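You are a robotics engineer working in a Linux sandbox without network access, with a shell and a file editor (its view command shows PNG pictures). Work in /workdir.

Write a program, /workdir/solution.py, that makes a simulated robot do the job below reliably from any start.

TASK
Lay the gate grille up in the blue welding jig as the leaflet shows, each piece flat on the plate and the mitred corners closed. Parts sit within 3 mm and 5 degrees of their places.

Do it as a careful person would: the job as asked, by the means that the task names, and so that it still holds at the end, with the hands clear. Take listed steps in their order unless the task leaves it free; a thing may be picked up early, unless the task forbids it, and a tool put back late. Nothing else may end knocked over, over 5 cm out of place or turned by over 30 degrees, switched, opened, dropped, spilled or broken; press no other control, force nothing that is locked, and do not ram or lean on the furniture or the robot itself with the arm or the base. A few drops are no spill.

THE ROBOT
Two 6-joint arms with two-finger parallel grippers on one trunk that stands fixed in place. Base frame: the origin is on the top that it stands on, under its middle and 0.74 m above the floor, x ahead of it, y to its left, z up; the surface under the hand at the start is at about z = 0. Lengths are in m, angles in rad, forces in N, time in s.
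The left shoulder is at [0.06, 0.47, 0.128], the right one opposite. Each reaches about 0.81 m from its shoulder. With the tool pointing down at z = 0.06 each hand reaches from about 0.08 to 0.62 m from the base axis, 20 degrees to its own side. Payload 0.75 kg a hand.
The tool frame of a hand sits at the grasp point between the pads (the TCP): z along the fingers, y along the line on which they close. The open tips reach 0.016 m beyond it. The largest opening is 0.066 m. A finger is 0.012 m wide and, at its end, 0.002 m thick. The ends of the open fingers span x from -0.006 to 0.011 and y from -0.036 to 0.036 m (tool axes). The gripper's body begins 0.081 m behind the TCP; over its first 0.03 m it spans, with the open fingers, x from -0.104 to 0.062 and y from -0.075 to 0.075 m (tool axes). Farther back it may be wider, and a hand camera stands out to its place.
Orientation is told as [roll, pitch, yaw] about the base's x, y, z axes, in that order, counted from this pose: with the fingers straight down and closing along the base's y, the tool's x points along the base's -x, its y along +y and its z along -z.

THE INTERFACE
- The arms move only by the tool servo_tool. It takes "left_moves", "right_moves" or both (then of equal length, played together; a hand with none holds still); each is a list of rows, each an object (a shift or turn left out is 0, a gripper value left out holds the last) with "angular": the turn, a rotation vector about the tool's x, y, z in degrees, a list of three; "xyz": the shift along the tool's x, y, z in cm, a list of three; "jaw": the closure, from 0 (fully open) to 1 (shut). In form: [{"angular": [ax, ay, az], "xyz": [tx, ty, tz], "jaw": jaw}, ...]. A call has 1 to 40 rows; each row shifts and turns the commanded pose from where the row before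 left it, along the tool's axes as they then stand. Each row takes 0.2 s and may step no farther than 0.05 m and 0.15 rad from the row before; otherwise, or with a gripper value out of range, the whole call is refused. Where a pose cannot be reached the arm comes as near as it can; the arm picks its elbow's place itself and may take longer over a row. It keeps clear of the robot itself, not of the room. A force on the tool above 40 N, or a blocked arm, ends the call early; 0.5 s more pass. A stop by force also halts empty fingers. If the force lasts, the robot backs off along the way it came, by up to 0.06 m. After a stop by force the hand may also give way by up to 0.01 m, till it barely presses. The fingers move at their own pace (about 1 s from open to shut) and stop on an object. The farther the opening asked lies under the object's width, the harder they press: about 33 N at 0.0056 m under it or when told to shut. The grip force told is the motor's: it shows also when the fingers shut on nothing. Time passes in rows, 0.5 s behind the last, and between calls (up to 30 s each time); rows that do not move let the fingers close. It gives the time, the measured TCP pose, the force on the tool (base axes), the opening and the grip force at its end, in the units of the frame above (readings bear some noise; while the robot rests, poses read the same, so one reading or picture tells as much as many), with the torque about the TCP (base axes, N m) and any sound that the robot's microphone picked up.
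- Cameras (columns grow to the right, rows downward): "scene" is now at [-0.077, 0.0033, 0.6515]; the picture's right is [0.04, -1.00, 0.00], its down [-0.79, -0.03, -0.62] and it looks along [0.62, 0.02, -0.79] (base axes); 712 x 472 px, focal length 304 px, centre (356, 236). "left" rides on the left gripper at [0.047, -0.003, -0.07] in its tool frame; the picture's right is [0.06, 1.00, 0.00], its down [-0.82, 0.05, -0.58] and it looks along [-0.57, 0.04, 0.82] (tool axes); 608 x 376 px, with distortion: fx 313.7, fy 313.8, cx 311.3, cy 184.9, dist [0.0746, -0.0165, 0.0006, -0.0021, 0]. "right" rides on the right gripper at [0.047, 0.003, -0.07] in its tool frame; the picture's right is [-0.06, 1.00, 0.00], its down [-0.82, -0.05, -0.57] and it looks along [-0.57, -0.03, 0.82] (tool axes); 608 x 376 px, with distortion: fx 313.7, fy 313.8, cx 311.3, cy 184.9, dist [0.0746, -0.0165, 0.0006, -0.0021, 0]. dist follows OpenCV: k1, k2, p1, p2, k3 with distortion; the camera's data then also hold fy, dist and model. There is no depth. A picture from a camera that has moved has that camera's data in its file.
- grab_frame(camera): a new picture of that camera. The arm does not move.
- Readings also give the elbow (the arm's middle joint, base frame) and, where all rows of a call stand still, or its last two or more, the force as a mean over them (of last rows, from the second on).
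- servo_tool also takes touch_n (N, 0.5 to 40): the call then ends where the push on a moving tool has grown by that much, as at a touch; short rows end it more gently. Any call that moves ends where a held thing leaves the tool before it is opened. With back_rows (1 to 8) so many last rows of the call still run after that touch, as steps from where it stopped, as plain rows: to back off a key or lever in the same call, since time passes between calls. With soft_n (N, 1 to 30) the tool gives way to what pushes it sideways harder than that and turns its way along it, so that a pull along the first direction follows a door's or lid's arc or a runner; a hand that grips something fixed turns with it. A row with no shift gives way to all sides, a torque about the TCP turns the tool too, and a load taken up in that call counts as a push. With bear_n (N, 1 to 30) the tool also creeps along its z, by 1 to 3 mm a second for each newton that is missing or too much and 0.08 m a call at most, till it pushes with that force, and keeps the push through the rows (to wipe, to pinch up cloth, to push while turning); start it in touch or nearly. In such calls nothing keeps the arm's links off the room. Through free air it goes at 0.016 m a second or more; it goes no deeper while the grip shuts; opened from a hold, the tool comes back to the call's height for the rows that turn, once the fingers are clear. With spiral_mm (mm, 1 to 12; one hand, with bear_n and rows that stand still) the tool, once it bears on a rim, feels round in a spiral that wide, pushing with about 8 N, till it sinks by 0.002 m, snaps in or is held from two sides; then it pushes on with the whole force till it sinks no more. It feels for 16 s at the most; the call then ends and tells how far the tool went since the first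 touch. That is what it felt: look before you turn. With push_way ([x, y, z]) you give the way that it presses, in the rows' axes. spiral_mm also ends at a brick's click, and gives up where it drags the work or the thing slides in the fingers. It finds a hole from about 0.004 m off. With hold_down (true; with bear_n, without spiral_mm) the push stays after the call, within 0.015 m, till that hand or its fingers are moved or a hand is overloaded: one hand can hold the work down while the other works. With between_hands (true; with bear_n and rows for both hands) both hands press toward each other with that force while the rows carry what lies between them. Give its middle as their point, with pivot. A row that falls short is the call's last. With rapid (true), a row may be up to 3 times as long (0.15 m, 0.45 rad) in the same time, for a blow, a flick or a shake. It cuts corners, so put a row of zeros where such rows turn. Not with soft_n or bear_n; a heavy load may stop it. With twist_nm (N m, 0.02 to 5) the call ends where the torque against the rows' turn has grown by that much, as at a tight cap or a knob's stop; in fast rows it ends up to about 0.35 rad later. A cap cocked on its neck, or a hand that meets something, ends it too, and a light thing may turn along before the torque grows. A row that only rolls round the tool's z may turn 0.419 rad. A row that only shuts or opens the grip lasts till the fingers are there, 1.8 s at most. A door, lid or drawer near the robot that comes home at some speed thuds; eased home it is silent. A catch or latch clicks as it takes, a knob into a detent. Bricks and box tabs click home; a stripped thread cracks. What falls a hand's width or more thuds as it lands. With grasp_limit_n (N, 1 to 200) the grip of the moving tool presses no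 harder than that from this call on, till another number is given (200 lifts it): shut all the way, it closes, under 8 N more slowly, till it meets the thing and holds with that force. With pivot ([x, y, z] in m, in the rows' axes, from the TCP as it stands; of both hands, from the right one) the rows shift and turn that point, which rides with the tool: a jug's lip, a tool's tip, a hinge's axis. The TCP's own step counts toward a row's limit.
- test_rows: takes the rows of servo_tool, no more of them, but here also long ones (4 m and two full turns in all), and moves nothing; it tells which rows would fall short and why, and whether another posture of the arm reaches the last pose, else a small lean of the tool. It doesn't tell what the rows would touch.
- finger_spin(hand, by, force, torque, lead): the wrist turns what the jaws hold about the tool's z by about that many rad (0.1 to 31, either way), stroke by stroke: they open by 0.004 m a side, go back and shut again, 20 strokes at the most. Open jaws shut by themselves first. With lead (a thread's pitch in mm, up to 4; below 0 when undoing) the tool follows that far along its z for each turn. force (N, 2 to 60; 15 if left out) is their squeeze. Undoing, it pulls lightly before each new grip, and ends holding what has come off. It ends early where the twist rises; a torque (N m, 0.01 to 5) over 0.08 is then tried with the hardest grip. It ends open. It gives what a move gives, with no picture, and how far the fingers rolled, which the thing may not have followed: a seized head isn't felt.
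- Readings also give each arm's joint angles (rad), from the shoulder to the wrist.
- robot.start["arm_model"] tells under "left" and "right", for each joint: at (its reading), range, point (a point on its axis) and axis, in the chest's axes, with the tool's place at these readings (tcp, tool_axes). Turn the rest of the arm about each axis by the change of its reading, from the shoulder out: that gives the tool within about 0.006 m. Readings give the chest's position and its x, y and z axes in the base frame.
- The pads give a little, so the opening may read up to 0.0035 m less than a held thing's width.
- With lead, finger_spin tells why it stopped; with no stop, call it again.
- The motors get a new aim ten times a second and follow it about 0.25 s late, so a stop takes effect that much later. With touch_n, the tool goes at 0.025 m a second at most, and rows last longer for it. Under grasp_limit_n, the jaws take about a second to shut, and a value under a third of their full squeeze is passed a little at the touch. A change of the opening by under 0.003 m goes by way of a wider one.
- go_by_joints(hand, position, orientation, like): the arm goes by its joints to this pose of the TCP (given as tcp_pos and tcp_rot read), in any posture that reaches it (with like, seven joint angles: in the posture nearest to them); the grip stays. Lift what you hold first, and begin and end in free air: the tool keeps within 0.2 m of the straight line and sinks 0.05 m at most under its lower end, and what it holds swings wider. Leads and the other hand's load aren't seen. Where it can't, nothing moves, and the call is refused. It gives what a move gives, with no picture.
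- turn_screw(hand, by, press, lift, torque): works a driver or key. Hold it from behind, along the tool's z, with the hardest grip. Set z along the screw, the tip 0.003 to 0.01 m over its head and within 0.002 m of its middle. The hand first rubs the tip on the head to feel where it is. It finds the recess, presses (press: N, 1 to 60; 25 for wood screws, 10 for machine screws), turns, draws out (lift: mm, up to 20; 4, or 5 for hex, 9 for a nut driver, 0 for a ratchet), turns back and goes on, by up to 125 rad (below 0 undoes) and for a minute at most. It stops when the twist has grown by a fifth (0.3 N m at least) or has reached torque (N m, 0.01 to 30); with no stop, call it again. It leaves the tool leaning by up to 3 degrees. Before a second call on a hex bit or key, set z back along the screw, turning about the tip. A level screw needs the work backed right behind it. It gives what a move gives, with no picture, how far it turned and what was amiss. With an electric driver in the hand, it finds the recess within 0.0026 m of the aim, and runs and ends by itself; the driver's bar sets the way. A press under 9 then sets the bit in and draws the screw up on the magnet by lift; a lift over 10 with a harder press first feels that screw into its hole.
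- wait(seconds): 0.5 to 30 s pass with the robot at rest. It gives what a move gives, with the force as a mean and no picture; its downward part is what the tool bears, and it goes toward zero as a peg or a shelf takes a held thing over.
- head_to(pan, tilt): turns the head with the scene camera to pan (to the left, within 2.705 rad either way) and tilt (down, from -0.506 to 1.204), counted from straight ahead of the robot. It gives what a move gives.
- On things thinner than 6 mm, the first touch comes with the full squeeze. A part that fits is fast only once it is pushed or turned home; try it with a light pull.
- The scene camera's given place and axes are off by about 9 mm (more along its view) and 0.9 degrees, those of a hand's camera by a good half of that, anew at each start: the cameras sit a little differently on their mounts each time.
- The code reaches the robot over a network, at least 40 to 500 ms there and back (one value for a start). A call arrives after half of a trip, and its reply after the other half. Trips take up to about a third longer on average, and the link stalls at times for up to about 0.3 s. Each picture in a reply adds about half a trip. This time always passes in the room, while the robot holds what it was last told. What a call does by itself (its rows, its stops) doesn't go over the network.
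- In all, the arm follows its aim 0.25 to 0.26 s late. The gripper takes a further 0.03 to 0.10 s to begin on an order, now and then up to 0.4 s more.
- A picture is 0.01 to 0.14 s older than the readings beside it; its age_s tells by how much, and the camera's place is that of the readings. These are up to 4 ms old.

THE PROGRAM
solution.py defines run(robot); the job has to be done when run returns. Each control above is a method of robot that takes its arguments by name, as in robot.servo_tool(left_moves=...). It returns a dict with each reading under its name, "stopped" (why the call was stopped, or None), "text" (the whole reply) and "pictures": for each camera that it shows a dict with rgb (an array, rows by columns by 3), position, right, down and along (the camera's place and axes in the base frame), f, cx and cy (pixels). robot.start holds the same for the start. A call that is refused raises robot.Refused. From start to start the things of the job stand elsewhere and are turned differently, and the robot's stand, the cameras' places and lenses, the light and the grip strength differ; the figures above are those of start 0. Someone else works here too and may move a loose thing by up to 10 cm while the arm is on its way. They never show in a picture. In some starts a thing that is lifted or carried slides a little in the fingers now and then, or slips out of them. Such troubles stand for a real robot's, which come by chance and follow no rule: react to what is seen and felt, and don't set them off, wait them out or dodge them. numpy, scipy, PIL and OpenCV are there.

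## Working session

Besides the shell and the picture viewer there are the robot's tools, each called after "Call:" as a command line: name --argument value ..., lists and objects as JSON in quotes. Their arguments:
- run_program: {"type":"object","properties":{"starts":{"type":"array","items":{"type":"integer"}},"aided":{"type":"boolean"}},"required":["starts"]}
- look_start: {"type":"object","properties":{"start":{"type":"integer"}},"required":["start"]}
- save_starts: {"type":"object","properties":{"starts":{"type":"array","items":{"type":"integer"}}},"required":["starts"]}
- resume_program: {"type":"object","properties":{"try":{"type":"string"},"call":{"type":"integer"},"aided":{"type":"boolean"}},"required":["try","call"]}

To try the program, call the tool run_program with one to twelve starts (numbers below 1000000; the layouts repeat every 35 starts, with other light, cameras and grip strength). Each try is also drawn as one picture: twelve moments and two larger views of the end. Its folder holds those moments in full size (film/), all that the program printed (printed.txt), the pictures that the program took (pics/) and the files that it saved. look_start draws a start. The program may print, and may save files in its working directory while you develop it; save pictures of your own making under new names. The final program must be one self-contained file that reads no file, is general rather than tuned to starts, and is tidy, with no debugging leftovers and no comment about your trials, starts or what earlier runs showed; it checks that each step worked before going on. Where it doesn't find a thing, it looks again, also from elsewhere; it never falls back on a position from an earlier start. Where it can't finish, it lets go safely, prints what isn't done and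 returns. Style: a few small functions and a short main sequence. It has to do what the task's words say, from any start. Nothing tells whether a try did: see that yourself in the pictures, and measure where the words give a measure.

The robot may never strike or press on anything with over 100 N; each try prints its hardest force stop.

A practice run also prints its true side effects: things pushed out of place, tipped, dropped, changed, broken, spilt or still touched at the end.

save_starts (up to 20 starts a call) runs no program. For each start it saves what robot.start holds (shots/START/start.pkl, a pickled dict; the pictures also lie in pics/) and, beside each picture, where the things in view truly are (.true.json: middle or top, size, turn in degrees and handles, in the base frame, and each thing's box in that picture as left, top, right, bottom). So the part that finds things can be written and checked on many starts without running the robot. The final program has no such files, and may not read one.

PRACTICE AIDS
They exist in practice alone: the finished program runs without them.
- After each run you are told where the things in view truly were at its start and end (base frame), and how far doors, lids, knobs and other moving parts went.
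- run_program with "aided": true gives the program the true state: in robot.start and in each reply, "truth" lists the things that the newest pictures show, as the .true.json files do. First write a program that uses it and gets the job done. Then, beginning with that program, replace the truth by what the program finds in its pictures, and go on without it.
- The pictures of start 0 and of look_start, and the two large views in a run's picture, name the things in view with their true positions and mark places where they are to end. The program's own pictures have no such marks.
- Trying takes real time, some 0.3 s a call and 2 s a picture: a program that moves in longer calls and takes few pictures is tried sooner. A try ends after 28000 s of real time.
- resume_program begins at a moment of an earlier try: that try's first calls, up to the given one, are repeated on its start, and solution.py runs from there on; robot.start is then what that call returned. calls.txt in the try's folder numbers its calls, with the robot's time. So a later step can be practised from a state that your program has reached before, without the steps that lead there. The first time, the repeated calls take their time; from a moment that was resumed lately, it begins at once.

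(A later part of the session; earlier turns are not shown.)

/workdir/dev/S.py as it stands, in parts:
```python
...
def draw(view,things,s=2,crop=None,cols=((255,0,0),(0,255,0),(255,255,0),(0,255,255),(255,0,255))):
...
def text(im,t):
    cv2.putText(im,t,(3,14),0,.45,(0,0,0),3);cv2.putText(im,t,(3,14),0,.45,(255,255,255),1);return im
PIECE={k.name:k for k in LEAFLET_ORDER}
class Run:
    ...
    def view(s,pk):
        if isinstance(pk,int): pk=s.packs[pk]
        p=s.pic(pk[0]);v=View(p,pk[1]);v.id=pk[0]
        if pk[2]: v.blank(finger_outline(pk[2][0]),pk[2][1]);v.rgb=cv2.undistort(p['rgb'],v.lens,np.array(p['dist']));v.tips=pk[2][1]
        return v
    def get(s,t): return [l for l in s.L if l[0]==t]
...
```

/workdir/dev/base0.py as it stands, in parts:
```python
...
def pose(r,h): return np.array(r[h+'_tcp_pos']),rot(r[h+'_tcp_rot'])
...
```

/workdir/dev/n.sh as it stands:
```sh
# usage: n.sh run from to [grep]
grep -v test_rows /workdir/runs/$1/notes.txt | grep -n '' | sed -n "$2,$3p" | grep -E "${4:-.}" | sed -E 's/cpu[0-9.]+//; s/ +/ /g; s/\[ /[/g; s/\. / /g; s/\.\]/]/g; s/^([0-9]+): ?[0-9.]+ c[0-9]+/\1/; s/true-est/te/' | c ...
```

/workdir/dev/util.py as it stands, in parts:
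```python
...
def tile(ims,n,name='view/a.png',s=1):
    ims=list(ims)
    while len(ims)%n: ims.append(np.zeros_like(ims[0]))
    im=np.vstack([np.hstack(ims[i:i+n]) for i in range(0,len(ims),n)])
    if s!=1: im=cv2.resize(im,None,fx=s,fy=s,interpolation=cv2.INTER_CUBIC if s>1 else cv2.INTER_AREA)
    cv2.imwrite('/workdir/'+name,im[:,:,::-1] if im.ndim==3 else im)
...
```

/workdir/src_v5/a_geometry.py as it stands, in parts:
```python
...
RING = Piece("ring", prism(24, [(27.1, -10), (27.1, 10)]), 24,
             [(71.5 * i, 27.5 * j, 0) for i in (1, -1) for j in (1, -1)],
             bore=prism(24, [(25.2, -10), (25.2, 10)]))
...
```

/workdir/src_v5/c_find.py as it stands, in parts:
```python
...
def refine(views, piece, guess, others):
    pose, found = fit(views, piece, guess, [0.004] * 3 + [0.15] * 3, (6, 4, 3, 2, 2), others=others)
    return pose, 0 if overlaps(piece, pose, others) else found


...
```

```bash
cd /workdir; sh dev/n.sh 020_start231 109 2000 'inspect|review|PLAN|TROUBLE|END' | cut -c1-150 | head -40;  sh dev/n.sh 020_start231 109 20000 'END'; sh dev/n.sh 020_start231 109 20000 'inspect' | wc -l
```

```text
109 p98 inspect False ring 0.55 [100.3 -69.9 9.6] y-0.0 t1.8
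112 p100 inspect False ring 0.19 [390.1 230.7 27.8] y-0.6 t16.9
113 p104 inspect True bar 0.48 [343 -78.2 23.7] y147.1 t0.6
114 p104 review ring LOST 0.53 0.46 jig [-177.6 237.9 9.4] y-30.0 t0.0 te [-0.4 -0.2 0.6] tilt 0
115 p109 inspect False ring 0.54 [100.3 -69.6 9.2] y-0.0 t1.6
118 p111 inspect False ring 0.16 [388.8 230.4 32.6] y2.5 t21.6
119 p116 inspect False ring 0.54 [100.3 -69.6 9.5] y-0.0 t1.9
120 p118 inspect False ring 0.10 [-10 -73.2 19.9] y-1.8 t21.9
121 p123 inspect False ring 0.52 [100.3 -69.6 9.3] y-0.0 t1.8
122 p125 inspect False ring 0.14 [-19.8 43.5 23.2] y-0.0 t29.5
125 p127 inspect False ring 0.46 [394.5 154.3 33.1] y0.0 t32.6
128 p129 inspect False ring 0.32 [338.6 -18.1 33.8] y-1.2 t37.7
131 p131 inspect False ring 0.27 [395.6 187 35.3] y0.0 t29.7
134 p133 inspect False ring 0.22 [336.2 206.8 34.9] y2.4 t38.2
137 p135 inspect False ring 0.47 [392.1 14.7 34.7] y-0.0 t32.7
140 p137 inspect False ring 0.31 [220.8 -74.3 34.7] y-6.2 t33.8
141 p139 inspect False ring 0.23 [509.5 165.3 17.8] y-0.0 t16.1
142 p141 inspect False ring 0.22 [399.7 220.2 21.6] y-0.0 t30.5
143 p143 inspect False ring 0.22 [225.2 344.3 24 ] y0.0 t30.0
144 p145 inspect False ring 0.34 [506 88.9 21.9] y0.1 t33.9
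145 p147 inspect False ring 0.28 [60.3 84.4 18.7] y-2.8 t27.8
146 p151 inspect True ring 0.54 [101.7 -68.6 10.4] y-0.0 t2.2
147 p160 inspect False ring 0.51 [100.2 -69.7 9.5] y-0.0 t2.4
150 p162 inspect False ring 0.15 [386 234 31.8] y0.6 t22.5
151 p162 review ring LOST 0.55 0.46 jig [-177.5 238 9.2] y-90.3 t0.0 te [-0 -0.5 0.8] tilt 0
152 p167 inspect False ring 0.53 [100.2 -69.8 9.5] y-0.0 t1.8
155 p169 inspect False ring 0.16 [389.1 231.3 32.4] y2.2 t21.7
156 p174 inspect False ring 0.54 [100.1 -69.6 9.5] y-0.0 t1.8
157 p176 inspect False ring 0.11 [-15.2 -51.4 19.8] y-0.1 t22.3
158 p181 inspect False ring 0.53 [100.3 -69.6 9.4] y-0.0 t1.5
159 p183 inspect False ring 0.15 [-20.1 44.2 23 ] y-0.0 t28.0
162 p185 inspect False ring 0.37 [309.4 148.4 34.2] y5.1 t33.8
165 p187 inspect False ring 0.22 [375.5 46.8 42.6] y0.0 t2.4
168 p189 inspect False ring 0.27 [395.2 218.8 35.5] y0.0 t29.3
171 p191 inspect False ring 0.24 [301.8 174.9 39.2] y-0.1 t5.4
174 p193 inspect False ring 0.46 [392 15.2 35.4] y-0.0 t33.1
177 p195 inspect False ring 0.30 [221 -75.3 34.4] y-6.2 t33.9
178 p197 inspect False ring 0.22 [475 164 22.8] y0.1 t34.2
179 p199 inspect False ring 0.21 [411.6 249.2 24.7] y0.7 t28.3
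180 p201 inspect False ring 0.21 [223.6 336.8 23.3] y-0.0 t30.0
1976 p3127 END cpu 1539 tests 3454 wall 15325
975
```

View /workdir/runs/020_start231/film.png

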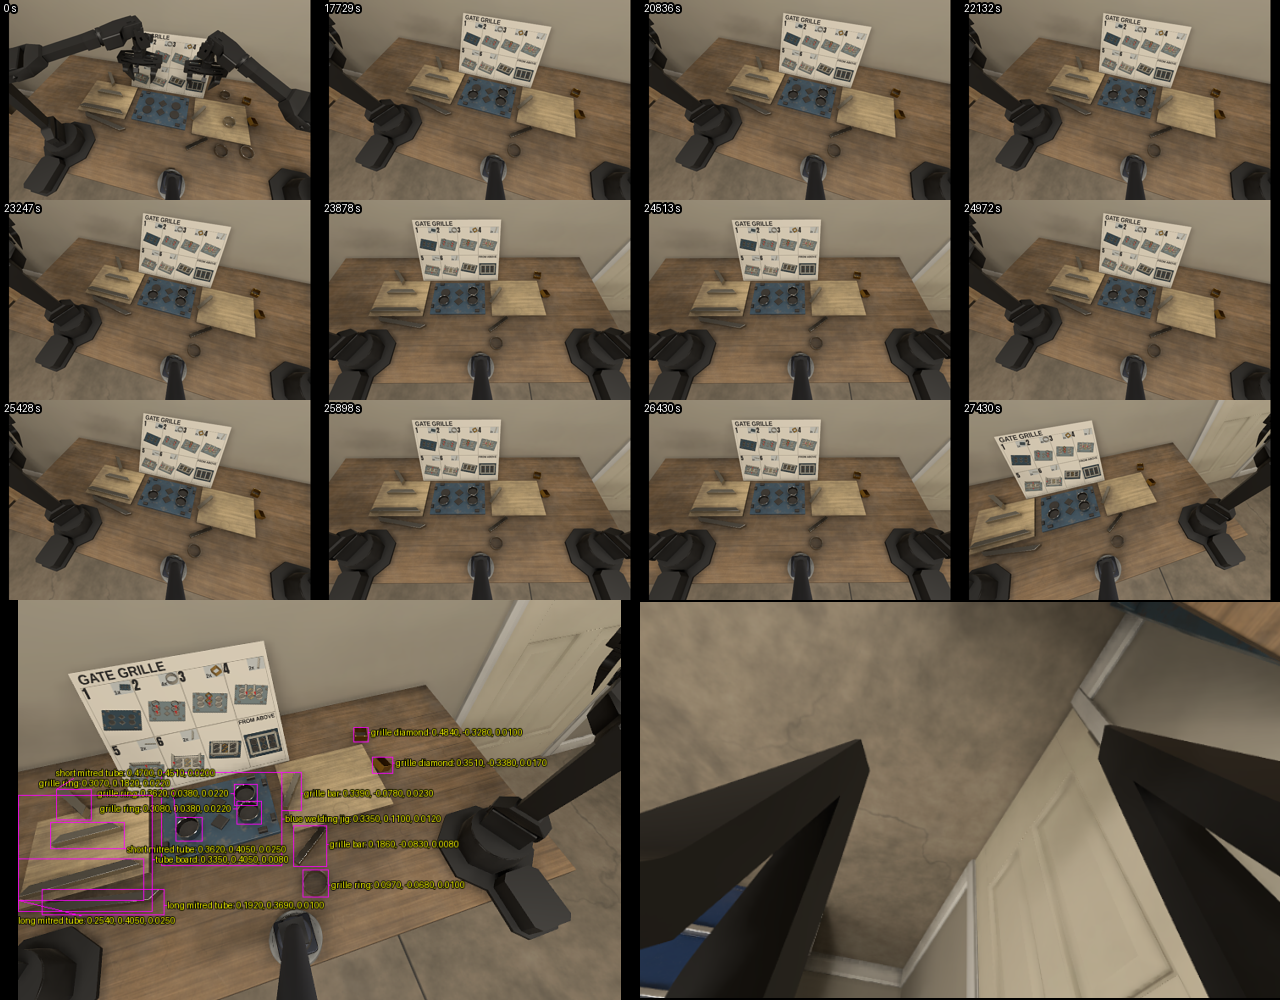

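```bash
cd /workdir; cat src/c_find.py; cat dev/c2.py; cat dev/c7.py
```

```text
# ---------------------------------------------------------------- finding things

PANS = (0.0, 0.3, -0.3)
SEEN, CLEAR = 0.48, 0.58  # the shares of its edges by which a piece counts as seen, and as beyond doubt


def best_of(fits):
    return max(fits, key=lambda result: result[1])


def find_flat(view, shape, tint, count=1):
    """The clearest places, anywhere on the table, of a flat thing that stands out by a tint."""
    turns = np.array([level(yaw=yaw) for yaw in np.arange(0, np.pi, 0.05)])
    poses = []
    for score, pose in scan([view], shape, turns, np.array([0.3, 0, 0.014]), 0.65, 0.006, tint):
        if score > 0.3 and all(apart(pose, other) > 0.2 for other in poses):
            poses.append(pose)
    return [fit([view], shape, pose, [0.02, 0.02, 1e-4, 1e-4, 1e-4, 0.1], (4, 3, 2, 1), tint)[0]
            for pose in poses[:count]]


def find_leaflet(view):
    fits = [fit([view], LEAFLET, level(x, y), [0.1, 0.1, 0.002, 0.005, 0.005, 0.1], (30, 20, 12, 6, 3, 2), BRIGHT)
            for x in (0.45, 0.55, 0.65) for y in np.arange(-0.3, 0.31, 0.1)]
    return best_of(fits)[0]


def find_jig(view, guess):
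    """The jig's pose in a view that may be far off, and the share of its edges that were found."""
    rough, _ = fit([view], JIG_PLATE, guess, [0.05] * 3 + [0.15] * 3, (60, 45, 30, 20, 12, 8, 5), BLUE)
    return best_of(fit([view], JIG, start, [0.01] * 3 + [0.04] * 3, coarse + (8, 5, 3, 2, 1.5, 1.5))
                   for start in (guess, rough) for coarse in ((), (25, 18, 12)))


def sight_jig(view, guess, others):
    """The same in a view that is nearly right."""
    return fit([view], JIG, guess, [0.002] * 3 + [0.008] * 3, (10, 6, 4, 3, 2, 1.5), others=others)


def refit_board(views, guess, others):
    hits = scan(views, BOARD, [level(yaw=heading(guess))], guess[:3, 3] + (0, 0, BOARD_TOP * MM), 0.014, MM)
    _, start = max(hits, key=lambda hit: hit[0] - apart(hit[1], guess))
    pose, found = fit(views, BOARD, start, [0.003, 0.003, 0.002, 1e-3, 1e-3, 0.005], (4, 3, 2), others=others)
    return level(*pose[:2, 3], 0, heading(pose)) if found > 0.4 else guess


def resting(piece, turn, floor):
    """The piece, turned so, with its lowest corner at the height of the floor."""
    return level(z=floor - apply(turn, piece.corners)[:, 2].min()) @ turn


def postures(piece, yaws, floors, leans):
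    """Ways in which a piece may lie: flat on a floor, leaning from the first onto an edge, or,
    at the heights beyond the first two, with an edge down in a gap."""
    rolls = (0, np.pi / 2, -np.pi / 2) if piece in TUBES else (0,)
    ways = np.arange(0, 2 * np.pi, np.pi / 4) if piece.hollow else (np.pi / 2, -np.pi / 2)
    slope = BOARD_TOP * MM / piece.length
    poses = []
    for yaw, roll in itertools.product(yaws, rolls):
        turn = level(yaw=yaw) @ frame(turn=(roll, 0, 0))
        poses += [resting(piece, turn, floor) for floor in floors]
        poses += [resting(piece, frame(turn=slope * lean * level(yaw=yaw + way)[:3, 0]) @ turn, floors[0])
                  for lean in leans for way in ways]
        if not piece.hollow and roll <= 0:
            poses += [resting(piece, turn @ frame(turn=(np.pi / 4, 0, 0)), floor) for floor in floors[2:]]
    return np.array(poses)


def all_yaws(piece, step):
    count = int(np.ceil(np.pi * piece.length / piece.turns / step / 2)) if piece is not RING else 1
    return np.arange(count) * 2 * np.pi / piece.turns / count


def overlaps(piece, pose, things):
    core = np.vstack([piece.points * 0.8, piece.points * 0.3])
    return (distance_to(apply(pose, core), things) < 0).mean() > 0.1


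def candidates(view, pieces, tint, known):
    """Where the scene picture may show such pieces, apart from known things, best first."""
    rated = []
    for piece in pieces:
        step = 0.002 if piece.hollow else 0.003
        poses = postures(piece, all_yaws(piece, 0.003), [0.005], [1.3] * (piece.turns > 1))
        hits = [hit for x in (0.12, 0.45) for y in np.arange(-0.66, 0.7, 0.33)
                for hit in scan([view], piece, poses, np.array([x, y, 0.027]), 0.165, step, tint)]
        rated += [(score, piece, pose) for score, pose in hits]
    chosen = []
    for score, piece, pose in sorted(rated, key=lambda hit: -hit[0]):
        if score > 0.27 and not overlaps(piece, pose, known + chosen):
            chosen.append((piece, pose))
            yield piece, pose


def refine(views, piece, guess, others):
    pose, found = fit(views, piece, guess, [0.004] * 3 + [0.15] * 3, (6, 4, 3, 2, 2), others=others)
    return pose, 0 if overlaps(piece, pose, others) else found


def locate(views, piece, guess, reach, floors, others):
    """The best fit of a piece near a guess, however it leans; far from it, however it is turned too."""
    step = 0.0015 if reach <= 0.05 else 0.0025
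    yaws = all_yaws(piece, 0.8 * step)
    if reach <= 0.05 and not piece.hollow:
        yaws = yaws[abs(np.sin(yaws - heading(guess))) < 0.025 / piece.length]
    hits = scan(views, piece, postures(piece, yaws, floors, (1.1, 1.5, 1.9)), np.r_[guess[:2, 3], 0.028], reach, step)
    starts = itertools.islice((pose for _, pose in hits if not overlaps(piece, pose, others)), 8)
    return best_of([(guess, 0)] + [refine(views, piece, pose, others) for pose in starts])


def uprights(pose):
    """The quarter turn about a piece's length after which its z points up the most."""
    return max((frame(turn=(i * np.pi / 2, 0, 0)) for i in range(4)), key=lambda roll: (pose @ roll)[2, 2])


def levelled(views, piece, pose, others, in_jig):
    """The pose fitted once more as lying flat, and on the jig's plate, if it nearly seems to."""
    upright, height = pose @ uprights(pose), piece.places[0][2, 3] - 0.3 * MM
    if (abs(upright[2, :2]) * (piece.length, piece.width) > (0.0025 + 0.008 * piece.length, 0.003)).any():
        return pose
    on_plate = in_jig and abs(pose[2, 3] - height) < 0.0025
    flat = level(*pose[:2, 3], height if on_plate else pose[2, 3], heading(upright)) @ inv(uprights(pose))
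    up = abs(flat[2, :3])
    return fit(views, piece, flat, np.r_[0.003 * (1 - on_plate * up), 0.1 * up] + 1e-5, (3, 2, 2), others=others)[0]
from S import *
R=Run(sys.argv[1]);ims=[]
for i in map(int,sys.argv[2:]):
    v=R.view(i);ims.append(text(draw(v,[(ARM_BASE,level(.06,.47))],1),'p%d'%i))
tile(ims,2)
from S import *
P={k:[] for k in PIECE};A={k:[] for k in PIECE}
for run in sys.argv[1:]:
    R=Run(run)
    for _,name,before,views,pose,others in R.get('review'):
        k=PIECE[name]
        if min(apart(pose,R.jig@q) for q in k.places)>.003 or apart(pose,before)>.005: continue
        V=[R.view(pk) for pk in views[:2]];O=[(PIECE[n],T) for n,T in others]+[(JIG_PLATE,raised(R.jig,-.003))]
        P[name].append(refine(V,k,before,O)[1]);O.append((k,pose))
        for a in LEAFLET_ORDER:
            for q in a.places:
                q=R.jig@q
                if min(apart(q,T) for _,T in O)>.02 and np.mean([v.sees(apply(q,a.points)).mean() for v in V])>.75: A[a.name].append(refine(V,a,q,O)[1])
for k in P: print(k,len(P[k]),np.sort(P[k])[:4]*100,'absent',len(A[k]),np.sort(A[k])[-5:]*100)
```

```bash
cd /workdir; cat src/b_vision.py
```

```text
# ---------------------------------------------------------------- fitting shapes to pictures

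DARK, BRIGHT, BLUE = np.array([(-1, 0, 0), (1, 0, 0), (0, 1, 0)])


def blur(image, sigma):
    return cv2.GaussianBlur(image, (0, 0), sigma)


def sample(image, pixels):
    pixels = np.clip(pixels, -9, 9999).astype(np.float32)
    return cv2.remap(image, pixels[..., 0], pixels[..., 1], cv2.INTER_LINEAR,
                     borderMode=cv2.BORDER_REPLICATE)


def hidden(points, eye, things):
    """Which points the things, given as (shape, pose), hide from the eye."""
    covered = np.zeros(len(points), bool)
    for shape, pose in things:
        starts, end = apply(inv(pose), points), apply(inv(pose), eye)
        for hull in shape.hulls:
            pace = (end - starts) @ hull[:, :3].T + 1e-12
            crossing = -(starts @ hull[:, :3].T + hull[:, 3] + 0.2 * MM) / pace
            enters, leaves = np.where(pace < 0, crossing, 0).max(1, initial=0), np.where(pace > 0, crossing, 1)
            up_the_bore = shape.hollow & (enters == 0) & (abs(hull[leaves.argmin(1), 2]) > 0.9)
            covered |= (enters < leaves.min(1)) & ~up_the_bore
    return covered


class View:
    """A picture without distortion, as brightness, blueness and greenness in units of its grain."""

    def __init__(self, picture, pose):
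        self.pose = pose
        self.lens = np.array([(picture["f"], 0, picture["cx"]),
                              (0, picture.get("fy", picture["f"]), picture["cy"]), (0, 0, 1)])
        rgb = np.asarray(picture["rgb"], np.float32)
        source = np.dstack(cv2.initUndistortRectifyMap(
            self.lens, np.array(picture.get("dist", [0.0] * 5)), None, self.lens,
            rgb.shape[1::-1], cv2.CV_32FC1))
        red, green, blue = np.moveaxis(np.log(sample(blur(rgb, 0.6), source) + 25), 2, 0)
        self.tones = np.dstack([(red + green + blue) / 3, blur(blue - red, 0.6),
                                blur(green - (red + blue) / 2, 0.6)])
        steps = np.hypot(*np.gradient(self.tones, axis=(0, 1)))
        self.grain = 2 * np.median(steps[::3, ::3], axis=(0, 1)) + np.float32(0.002)
        self.clear = ((source > 1) & (source < np.array(rgb.shape[1::-1]) - 2)).all(2).astype(np.uint8)
        self.clear = cv2.erode(self.clear, np.ones((7, 7)), borderValue=0)

    def project(self, points):
        rays = apply(inv(self.pose), points) @ self.lens.T
        return rays[..., :2] / np.maximum(rays[..., 2:], 0.005)

    def blank(self, shape, pose, margin=7):
        """Leaves out the part of the picture that a shape covers."""
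        for solid in shape.solids:
            outline = cv2.convexHull(self.project(apply(pose, solid)).astype(np.int32))
            cv2.fillConvexPoly(self.clear, outline, 0)
            cv2.polylines(self.clear, [outline], True, 0, 2 * margin)

    def sees(self, points):
        return sample(self.clear, self.project(points)[None])[0] > 0

    def facing(self, shape, pose):
        """For each edge point, how many of its two faces look toward the camera."""
        rays = apply(inv(pose), self.pose[:3, 3]) - shape.points
        return (np.einsum("nfk,nk->nf", shape.faces, rays) > 0).sum(1)

    def edges(self, shape, pose, reach, tint=None, others=()):
        """Looks across each visible edge point for the picture's edge, up to reach pixels away.

        Gives the points' numbers, how the pose moves them across their edge, and the found edges'
        offsets and strengths. With a tint it takes only the outline, where that tint ends.
        """
        facing, points = self.facing(shape, pose), apply(pose, shape.points)
        index = np.flatnonzero((facing > 0 if tint is None else facing == 1) & self.sees(points))
        index = index[~hidden(points[index], self.pose[:3, 3],
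                              list(others) + [(shape, pose)] * (shape is JIG))]
        if not len(index):
            return index, np.zeros((0, 6)), np.zeros(0), np.zeros(0)
        pixels = self.project(points[index])
        slopes = np.stack([self.project(points[index] + 1e-5 * axis) - pixels
                           for axis in pose[:3, :3].T], 1) / 1e-5
        along = unit(np.einsum("nk,nkp->np", shape.tangents[index], slopes))
        across = along[:, ::-1] * (1, -1)
        across *= np.sign(np.einsum("nk,nkp,np->n", shape.faces[index].sum(1), slopes, across))[:, None]
        pull = np.einsum("nkp,np->nk", slopes, across)
        steps = np.arange(-reach - 1.5, reach + 1.51, 0.25)
        line = pixels[:, None] + steps[:, None] * across[:, None]
        tones = sum(sample(self.tones, line + side * along[:, None]) for side in (-2, 0, 2)) / 3
        change, steps = (tones[:, :-8] - tones[:, 8:]) / self.grain, steps[5:-5]
        change = norm(change, axis=2) if tint is None else np.maximum(change @ tint, 0)
        peak = (change[:, 1:-1] >= change[:, :-2]) & (change[:, 1:-1] >= change[:, 2:])
        change = change[:, 1:-1]
        best = (peak * change * np.exp(-(steps / reach) ** 2)).argmax(1)
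        strength = (peak * change)[np.arange(len(best)), best]
        crest = np.maximum(change - 0.8 * strength[:, None], 0) * (abs(steps - steps[best, None]) < 1.6)
        offset = crest @ steps / (crest.sum(1) + 1e-9)
        return index, np.c_[pull, np.cross(shape.points[index], pull)], offset, strength

    def onto_plane(self, points, height):
        """Where the rays through these points meet a level plane."""
        rays = points - self.pose[:3, 3]
        return (self.pose[:3, 3] + rays * (height - self.pose[2, 3]) / rays[:, 2:])[:, :2]

    def edge_maps(self, middle, cells, step, tint=None):
        """For 16 directions, how edge-like each cell of a level grid around the middle looks."""
        line = np.arange(-cells, cells + 1) * step
        pixels = self.project(middle + np.stack(np.meshgrid(line, line, 0, indexing="ij"), -1)[:, :, 0])
        zoom = max(1, norm(pixels[cells, cells] - pixels[cells + 1, cells + 1]) / 1.4)
        tones = sample(blur(self.tones, 0.4 * zoom), pixels) / self.grain
        slope_x, slope_y = 2 * np.array(np.gradient(tones, axis=(0, 1)))
        changes = np.array([slope_x * np.cos(a) + slope_y * np.sin(a)
                            for a in np.arange(8, dtype=np.float32) * np.pi / 8])
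        if tint is None:
            changes = np.tile(np.sqrt(np.einsum("...k,...k", changes, changes)), (2, 1, 1))
        else:
            changes = np.concatenate([-changes @ tint, changes @ tint])
        maps = belief(np.maximum(changes - abs(np.roll(changes, 4, 0)), 0))
        return np.where(sample(self.clear, pixels), 255 * maps, 40).astype(np.uint8)


def belief(strength):
    """How surely a change of tone, in units of grain, is the edge of a thing."""
    return strength ** 2 / (strength ** 2 + 25)


def edge_worth(shape, pose):
    """A piece's sides mirror the table, so the edges of its top count most."""
    upper = (shape.faces @ pose[2, :3]).max(1) > 0.75
    return np.where(upper | (not isinstance(shape, Piece)), 1, 0.25).astype(np.float32)


def fit(views, shape, guess, spread, reaches, tint=None, others=()):
    """Draws a shape onto the edges in the views, from coarse to fine.

    The spread tells how far the guess may be off, along and about its own axes; each view may
    also be a little off by itself. Gives the pose and the share of the edges that were found,
    which is low if any zone of the shape, such as one end of a piece, is missing. An end that
    abuts on one of the other things does not count.
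    """
    pose, slack = guess, np.zeros((len(views), 3))
    prior = np.r_[spread, np.full(slack.size, 0.7 * MM if len(views) > 1 else 1e-6)] ** -2.0
    for reach in reaches:
        seen = [view.edges(shape, pose @ frame(shift), reach, tint, others)
                for view, shift in zip(views, slack)]
        index, pulls, offsets, strengths = map(np.concatenate, zip(*seen))
        rows = np.c_[pulls, block_diag(*[pull[:, :3] for _, pull, _, _ in seen])]
        worth = edge_worth(shape, pose)[index]
        so_far, step, scale = np.r_[between(guess, pose), slack.ravel()], 0 * prior, reach / 3
        for _ in range(6):
            weight = worth * belief(strengths) / (1 + ((offsets - rows @ step) / scale) ** 2) / reach ** 2
            step = np.linalg.solve(rows.T * weight @ rows + np.diag(prior),
                                   rows.T * weight @ offsets - prior * so_far)
        pose, slack = pose @ twist(step[:6]), slack + step[6:].reshape(-1, 3)
    if isinstance(shape, Piece):
        worth *= (shape.zones[index] == 1) | (distance_to(apply(pose, shape.points[index]), others) > 0.0045)
    found = worth * belief(strengths) * np.exp(-0.5 * (offsets - rows @ step) ** 2)
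    shown, found = (np.bincount(shape.zones[index], amount, 1) for amount in (worth, found))
    shares = (found + 0.1) / (shown + 0.5)
    return pose, np.exp(np.average(np.log(shares), weights=np.clip(shown, 0.01, 3)))


def template(view, shape, pose, height, tint):
    """A shape's visible edge points as the view casts them on a level plane, and their directions."""
    worth = edge_worth(shape, pose)
    faces = shape.faces @ pose[:3, :3].T
    index = np.flatnonzero((view.facing(shape, pose) > 0) & ((faces[..., 2].max(1) > 0.75) | (tint is None)))
    points = apply(pose, shape.points[index])
    flat = view.onto_plane(points, height)
    along = view.onto_plane(points + MM * shape.tangents[index] @ pose[:3, :3].T, height) - flat
    across = along[:, ::-1] * (1, -1)
    across *= np.where((across * faces[index].sum(1)[:, :2]).sum(1) < 0, -1, 1)[:, None]
    ways = np.rint(np.arctan2(across[:, 1], across[:, 0]) * 8 / np.pi).astype(int)
    weights = worth[index] * (shape.zones[index] == np.arange(shape.zones.max() + 1)[:, None])
    return flat, ways, weights / (weights.sum(1, keepdims=True) + 1e-6)


def scan(views, shape, poses, middle, reach, step, tint=None):
    """Slides each pose over the table within reach of the middle; gives (score, pose), best first."""
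    half, margin = round(reach / step), round((1.5 * abs(shape.corners).max() + 0.03) / step)
    windows = [sliding_window_view(view.edge_maps(middle, half + margin, step, tint),
                                   (2 * half + 1,) * 2, axis=(1, 2)) for view in views]
    scores = []
    for pose in level(*middle[:2]) @ poses:
        shares = 0
        for view, window in zip(views, windows):
            flat, ways, weights = template(view, shape, pose, middle[2], tint)
            rows, columns = np.clip(np.rint((flat - middle[:2]) / step) + margin, 0, 2 * margin).astype(int).T
            shares = shares + np.tensordot(weights, window[ways, rows, columns], 1) / (255 * len(views))
        scores.append(np.prod(shares + 0.05, axis=0))
    scores = np.array(scores)
    peaks = np.argwhere((scores == cv2.dilate(scores.max(0), np.ones((5, 5))))
                        | (scores == scores.max((1, 2), keepdims=True)))
    return [(scores[k, i, j] ** (1 / len(shares)), level(*middle[:2] + step * (np.array([i, j]) - half)) @ poses[k])
            for k, i, j in peaks[np.argsort(-scores[tuple(peaks.T)])[:100]]]
```

```bash
cd /workdir; cat src/a_geometry.py
```

```text
"""Lays the gate grille up in the welding jig.

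Poses are 4 x 4 matrices in the base frame; lengths are in metres, angles in radians.
"""
import collections
import contextlib
import functools
import itertools

import cv2
import numpy as np
from numpy.lib.stride_tricks import sliding_window_view
from numpy.linalg import inv, norm
from scipy.linalg import block_diag
from scipy.optimize import least_squares
from scipy.spatial import ConvexHull
from scipy.spatial.transform import Rotation

MM = 0.001


# ---------------------------------------------------------------- poses

def frame(shift=(0, 0, 0), turn=(0, 0, 0)):
    pose = np.eye(4)
    pose[:3, :3] = cv2.Rodrigues(np.array(turn, float))[0]
    pose[:3, 3] = shift
    return pose


def level(x=0.0, y=0.0, z=0.0, yaw=0.0):
    return frame((x, y, z), (0, 0, yaw))


def twist(six):
    return frame(six[:3], six[3:])


def between(a, b):
    """The shift and turn, in the axes of a, that lead from a to b."""
    step = inv(a) @ b
    return np.r_[step[:3, 3], Rotation.from_matrix(step[:3, :3]).as_rotvec()]


def apply(pose, points):
    return points @ pose[:3, :3].T + pose[:3, 3]


def heading(pose):
    return np.arctan2(pose[1, 0], pose[0, 0])


def apart(a, b):
    return norm(a[:2, 3] - b[:2, 3])


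def dot(a, b):
    return (a * b).sum(-1)


def unit(vectors):
    return vectors / (norm(vectors, axis=-1, keepdims=True) + 1e-12)


# ---------------------------------------------------------------- shapes (drawn in mm)

def box(xs, ys, zs):
    return np.array(list(itertools.product(xs, ys, zs)), float)


def prism(sides, levels, x=0.0, y=0.0, phase=0.0):
    """Corners of a regular prism whose levels are (radius, height)."""
    angles = phase + np.arange(sides) * 2 * np.pi / sides
    return np.array([(x + r * np.cos(a), y + r * np.sin(a), z) for r, z in levels for a in angles])


def sharp_edges(corners, bore=False):
    """(start, end, normal, normal) for each edge of a convex solid, or of an upright bore."""
    hull = ConvexHull(corners)
    normals = hull.equations[:, :3] * ((-1, -1, 1) if bore else 1)
    for face, (triangle, neighbours) in enumerate(zip(hull.simplices, hull.neighbors)):
        for opposite, other in enumerate(neighbours):
            if other > face and normals[face] @ normals[other] < 0.95:
                yield *corners[np.delete(triangle, opposite)], normals[face], normals[other]


class Shape:
    """Convex solids, with points along the edges that a camera can see of them."""

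    def __init__(self, solids, edges=None, spacing=5.0):
        self.solids = [solid * MM for solid in solids]
        self.corners = np.vstack(self.solids)
        self.hulls = [np.unique(ConvexHull(s).equations.round(6), axis=0) for s in self.solids]
        rows = []
        for a, b, first, second in edges or [e for s in solids for e in sharp_edges(s)]:
            count = round(min(norm(b - a), np.sqrt(25 * norm(b - a))) / spacing)
            rows += [(a + (b - a) * (i + 0.5) / count, unit(b - a), first, second)
                     for i in range(count)]
        rows = np.array(rows)
        self.points, self.tangents, self.faces = rows[:, 0] * MM, rows[:, 1], rows[:, 2:]
        self.zones, self.hollow = np.zeros(len(rows), int), False


class Piece(Shape):
    """One kind of piece: x along it, y across it, z up, with its places in the jig."""

    def __init__(self, name, body, turns, places, bore=None):
        edges = list(sharp_edges(body)) + ([] if bore is None else list(sharp_edges(bore, True)))
        super().__init__([body], edges)
        self.name, self.hollow, self.turns = name, bore is not None, turns
        self.zones = 1 + np.sign(self.points[:, 0]).astype(int) * (abs(self.tangents[:, 0]) < 0.8)
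        self.length, self.width, self.height = np.ptp(self.corners, axis=0)
        self.ends = np.array([(-0.5, 0, 0), (0.5, 0, 0)]) * self.length
        self.symmetries = np.array([level(yaw=2 * np.pi * i / turns) for i in range(turns)])
        self.places = [level(x * MM, y * MM, PLATE * MM + self.height / 2, np.radians(yaw))
                       for x, y, yaw in places]


def distance_to(points, things):
    """How far each point lies outside the nearest of the things, given as (shape, pose)."""
    nearest = np.full(len(points), 1.0)
    for shape, pose in things:
        local = apply(inv(pose), points)
        close = ((local > shape.corners.min(0) - 0.04) & (local < shape.corners.max(0) + 0.04)).all(1)
        for hull in shape.hulls if close.any() else ():
            nearest[close] = np.minimum(nearest[close], (local[close] @ hull[:, :3].T + hull[:, 3]).max(1))
    return nearest


def mitred(half):
    return np.vstack([box((-half, half), (10,), (-10, 10)),
                      box((20 - half, half - 20), (-10,), (-10, 10))])


def jig_solids():
    """The plate, the locators of the diamonds and rings, and the stops round the frame."""
    yield box((-134.4, 134.4), (-94.6, 94.6), (0, PLATE))
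    profile = [(0.3, PLATE), (0.3, 20.5), (2.5, 23.3), (12, 23.3), (12, PLATE)]
    for j in (1, -1):
        yield prism(4, [(22.7, PLATE), (22.7, PLATE + 3.8), (20.3, PLATE + 6)], 0, 27.5 * j)
        for i in (1, -1):
            yield prism(24, [(23.9, PLATE), (23.9, PLATE + 3.8), (22.7, PLATE + 6)], 71.5 * i, 27.5 * j)
            yield np.array([(i * (120 + d), j * 53.1 + e, z) for d, z in profile for e in (-10.7, 10.7)])
            yield np.array([(i * 95 + e, j * (76 + d), z) for d, z in profile for e in (-10.7, 10.7)])


def finger_outline(opening):
    """The flat outline that both fingers show to the hand's camera, counted from their tips."""
    outline = np.array([(13.6, 20.8, -43.4), (11.1, 15.4, -31), (4.9, 1.8, 0), (4.9, 0, 0),
                        (-4.9, 0, 0), (-19.8, 4.1, -41), (-30.2, 7, -69.7), (-30, 30, -60)])
    to_camera = np.array([0.45, 0, -0.9])
    solids, edges = [], []
    for mirror in np.array([(1, 1, 1), (1, -1, 1)]):
        corners = (outline + (0, opening / MM / 2, 0)) * mirror
        solids.append(corners)
        for a, b, out in ((1, 2, (0.1, 0, 0)), (3, 4, (0, -0.1, 0)), (4, 5, (0, -0.1, 0))):
            edges.append((corners[a], corners[b], mirror * out + to_camera, mirror * out - to_camera))
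    return Shape(solids, edges, spacing=2.0)


@functools.cache
def hand_points(opening):
    """Points on the gripper, counted from its fingertips, each with the room that it needs."""
    points = []
    for rise, side, across in itertools.product((0, 4, 8, 13, 20, 28, 40, 60), (1, -1), (-1, 0, 1)):
        half = opening / MM / 2
        points += [(across * max(6, 5 + 0.365 * rise), side * (half + 0.1 * rise), -rise, 0),
                   (across * max(6, 5 + 0.2 * rise), side * (half + 1.8 + 0.44 * rise), -rise, 0)]
    body = np.vstack([box(np.linspace(-108, 58, 6), np.linspace(-75, 75, 6), (-95, -150)),
                      box((30, 65), (-22, 22), (-75,)), box((-50, 50), (-50, 50), (-200, -260))])
    return np.vstack([points, np.c_[body, np.full(len(body), 8)]]) * MM


PLATE, BOARD_TOP = 12, 15
JIG = Shape(list(jig_solids()))
JIG_PLATE = Shape([next(jig_solids())], spacing=2)
BOARD = Shape([box((-130, 130), (-107.5, 107.5), (0, BOARD_TOP))], spacing=2)
LEAFLET = Shape([np.vstack([box((-93, 97), (-210, 210), (0,)), box((42,), (-210, 210), (274,))])],
                spacing=3)
ROOM = Shape([box((90, 500), (-2000, 2000), (-500, 2000)), box((-2000, 500), (-2000, 2000), (-500, 0))])
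ARM_BASE = Shape([prism(8, [(112, 0), (112, 10), (62, 78)], phase=np.pi / 8), prism(12, [(62, 0), (62, 170)])])
POLE = Shape([prism(8, [(55, 0), (55, 30)]), prism(8, [(35, 0), (35, 700)])])
RING = Piece("ring", prism(24, [(27.1, -10), (27.1, 10)]), 24,
             [(71.5 * i, 27.5 * j, 0) for i in (1, -1) for j in (1, -1)],
             bore=prism(24, [(25.2, -10), (25.2, 10)]))
DIAMOND = Piece("diamond", box((-19, 19), (-19, 19), (-10, 10)), 4,
                [(0, 27.5, 45), (0, -27.5, 45)], bore=box((-17, 17), (-17, 17), (-10, 10)))
BAR = Piece("bar", box((-54.5, 54.5), (-8, 8), (-8, 8)), 2, [(35.7, 0, 90), (-35.7, 0, 90)])
LONG_TUBE = Piece("long tube", mitred(119), 1, [(0, 65, 0), (0, -65, 180)])
SHORT_TUBE = Piece("short tube", mitred(75), 1, [(109, 0, -90), (-109, 0, 90)])
TUBES = (LONG_TUBE, SHORT_TUBE)
LEAFLET_ORDER = (RING, DIAMOND, BAR, *TUBES)
```

```bash
cd /workdir/dev; ls -la ../runs/020_start231/log.pkl; du -sh ../runs; df -h /workdir | tail -1; cat util.py; cat > c8.py <<'E'
from S import *
R=Run('020_start231');ims=[]
rv=[r for r in R.get('review') if r[1]=='ring' and r[2][0,3]<.12]
for r in rv[:1]:
    for pk in r[3]:
        v=R.view(pk);ims.append(text(draw(v,[],2,(r[4][:3,3],400,400)),'p%d'%pk[0]));
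        print(pk[0],refine([v],RING,r[4],[(PIECE[n],T) for n,T in r[5]])[1], norm(v.pose[:3,3]-r[4][:3,3]))
    for pk in r[3]:
        v=R.view(pk);ims.append(text(draw(v,[(RING,r[4])],2,(r[4][:3,3],400,400)),'p%d'%pk[0]));
tile(ims,4)
E
OMP_NUM_THREADS=1 python3 c8.py; cd ..; sh dev/n.sh 020_start231 109 20000 'review|PLAN|TROUBLE' | head -30
```

```text
-rw-r--r-- 1 agent agent 1086567384 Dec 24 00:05 ../runs/020_start231/log.pkl
8.4G	../runs
/dev/vda        252G   10G   72G  13% /
import pickle,cv2,numpy as np
def tile(ims,n,name='view/a.png',s=1):
    ims=list(ims)
    while len(ims)%n: ims.append(np.zeros_like(ims[0]))
    im=np.vstack([np.hstack(ims[i:i+n]) for i in range(0,len(ims),n)])
    if s!=1: im=cv2.resize(im,None,fx=s,fy=s,interpolation=cv2.INTER_CUBIC if s>1 else cv2.INTER_AREA)
    cv2.imwrite('/workdir/'+name,im[:,:,::-1] if im.ndim==3 else im)
def load(d): return pickle.load(open(f'/workdir/runs/{d}/log.pkl','rb'))
90 0.516778997836676 0.166066406422169
91 0.5742017052348852 0.16551709130172648
92 0.4619205610243327 0.164751506014048
93 0.4509024128307881 0.16437919137661014
114 p104 review ring LOST 0.53 0.46 jig [-177.6 237.9 9.4] y-30.0 t0.0 te [-0.4 -0.2 0.6] tilt 0
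151 p162 review ring LOST 0.55 0.46 jig [-177.5 238 9.2] y-90.3 t0.0 te [-0 -0.5 0.8] tilt 0
188 p220 review ring LOST 0.57 0.47 jig [-177.4 238.1 9.2] y-90.3 t0.0 te [0.1 -0.6 0.8] tilt 0
225 p278 review ring LOST 0.56 0.46 jig [-177.4 237.7 9.4] y-90.3 t0.0 te [-0.3 -0.6 0.6] tilt 0
262 p336 review ring LOST 0.54 0.46 jig [-177.6 238 9.4] y-90.3 t0.0 te [-0 -0.4 0.6] tilt 0
297 p394 review ring LOST 0.56 0.44 jig [-177.7 238.2 9.3] y-90.3 t0.0 te [0.2 -0.3 0.7] tilt 0
334 p452 review ring LOST 0.55 0.46 jig [-177.2 238 9.6] y-90.3 t0.0 te [-0 -0.8 0.4] tilt 0
371 p510 review ring LOST 0.54 0.46 jig [-177.5 238 9.1] y-90.3 t0.0 te [-0 -0.5 0.9] tilt 0
408 p568 review ring LOST 0.54 0.45 jig [-177.6 237.9 9.3] y-90.3 t0.0 te [-0.1 -0.4 0.7] tilt 0
445 p626 review ring LOST 0.55 0.45 jig [-177.5 237.9 9.8] y-90.3 t0.0 te [-0.1 -0.5 0.2] tilt 0
465 p660 review ring LOST 0.19 0.16 jig [-11.9 -56.8 33.4] y-90.3 t32.7 te [-18.7 -60.3 -25.4] tilt 0
502 p718 review ring LOST 0.55 0.43 jig [-177.5 237.9 9.3] y-90.3 t0.0 te [-0.1 -0.5 0.7] tilt 0
539 p776 review ring LOST 0.55 0.45 jig [-177.5 237.8 9.3] y-90.3 t0.0 te [-0.2 -0.5 0.7] tilt 0
576 p834 review ring LOST 0.55 0.45 jig [-177.4 237.9 9.5] y-90.3 t0.0 te [-0.1 -0.6 0.5] tilt 0
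611 p892 review ring LOST 0.52 0.46 jig [-177.5 237.8 9.7] y-90.3 t0.0 te [-0.2 -0.5 0.3] tilt 0
648 p952 review ring LOST 0.56 0.45 jig [-177.6 238 9.5] y-90.3 t0.0 te [-0 -0.4 0.5] tilt 0
683 p1010 review ring LOST 0.55 0.46 jig [-177.5 238 9.1] y-90.3 t0.0 te [-0 -0.5 0.9] tilt 0
720 p1068 review ring LOST 0.55 0.44 jig [-177.4 237.8 9.4] y-90.3 t0.0 te [-0.2 -0.6 0.6] tilt 0
732 p1098 review ring LOST 0.54 0.46 jig [-177.5 238.1 9.5] y-90.3 t0.0 te [0.1 -0.5 0.5] tilt 0
752 p1132 review ring LOST 0.23 0.22 jig [-11.7 -56.9 33.1] y-90.3 t32.4 te [-19 -60.5 -25.1] tilt 0
789 p1190 review ring LOST 0.56 0.45 jig [-177.3 238.1 9.4] y-90.3 t0.0 te [0.1 -0.7 0.6] tilt 0
826 p1246 review ring LOST 0.55 0.44 jig [-177.5 238 9.4] y-90.3 t0.0 te [-0 -0.5 0.6] tilt 0
861 p1304 review ring LOST 0.54 0.46 jig [-177.4 237.9 9.5] y-90.3 t0.0 te [-0.1 -0.6 0.5] tilt 0
894 p1362 review ring LOST 0.55 0.45 jig [-177.5 237.8 9.5] y-90.3 t0.0 te [-0.2 -0.5 0.5] tilt 0
931 p1420 review ring LOST 0.54 0.44 jig [-177.4 238 9.3] y-90.3 t0.0 te [-0 -0.6 0.7] tilt 0
966 p1478 review ring LOST 0.54 0.44 jig [-177.5 237.9 9.3] y-90.3 t0.0 te [-0.1 -0.5 0.7] tilt 0
986 p1512 review ring LOST 0.15 0.21 jig [-10.8 -56.5 33.1] y-90.3 t32.2 te [-18.7 -61.5 -24.7] tilt 0
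1023 p1570 review ring LOST 0.55 0.44 jig [-177.6 237.9 9.6] y-90.3 t0.0 te [-0.1 -0.4 0.4] tilt 0
1043 p1604 review ring LOST 0.15 0.16 jig [-11.6 -56.7 32.9] y-90.3 t32.2 te [-19.1 -60.6 -24.8] tilt 0
1080 p1662 review ring LOST 0.55 0.47 jig [-177.7 238 9.5] y-90.3 t0.0 te [-0 -0.3 0.5] tilt 0
```

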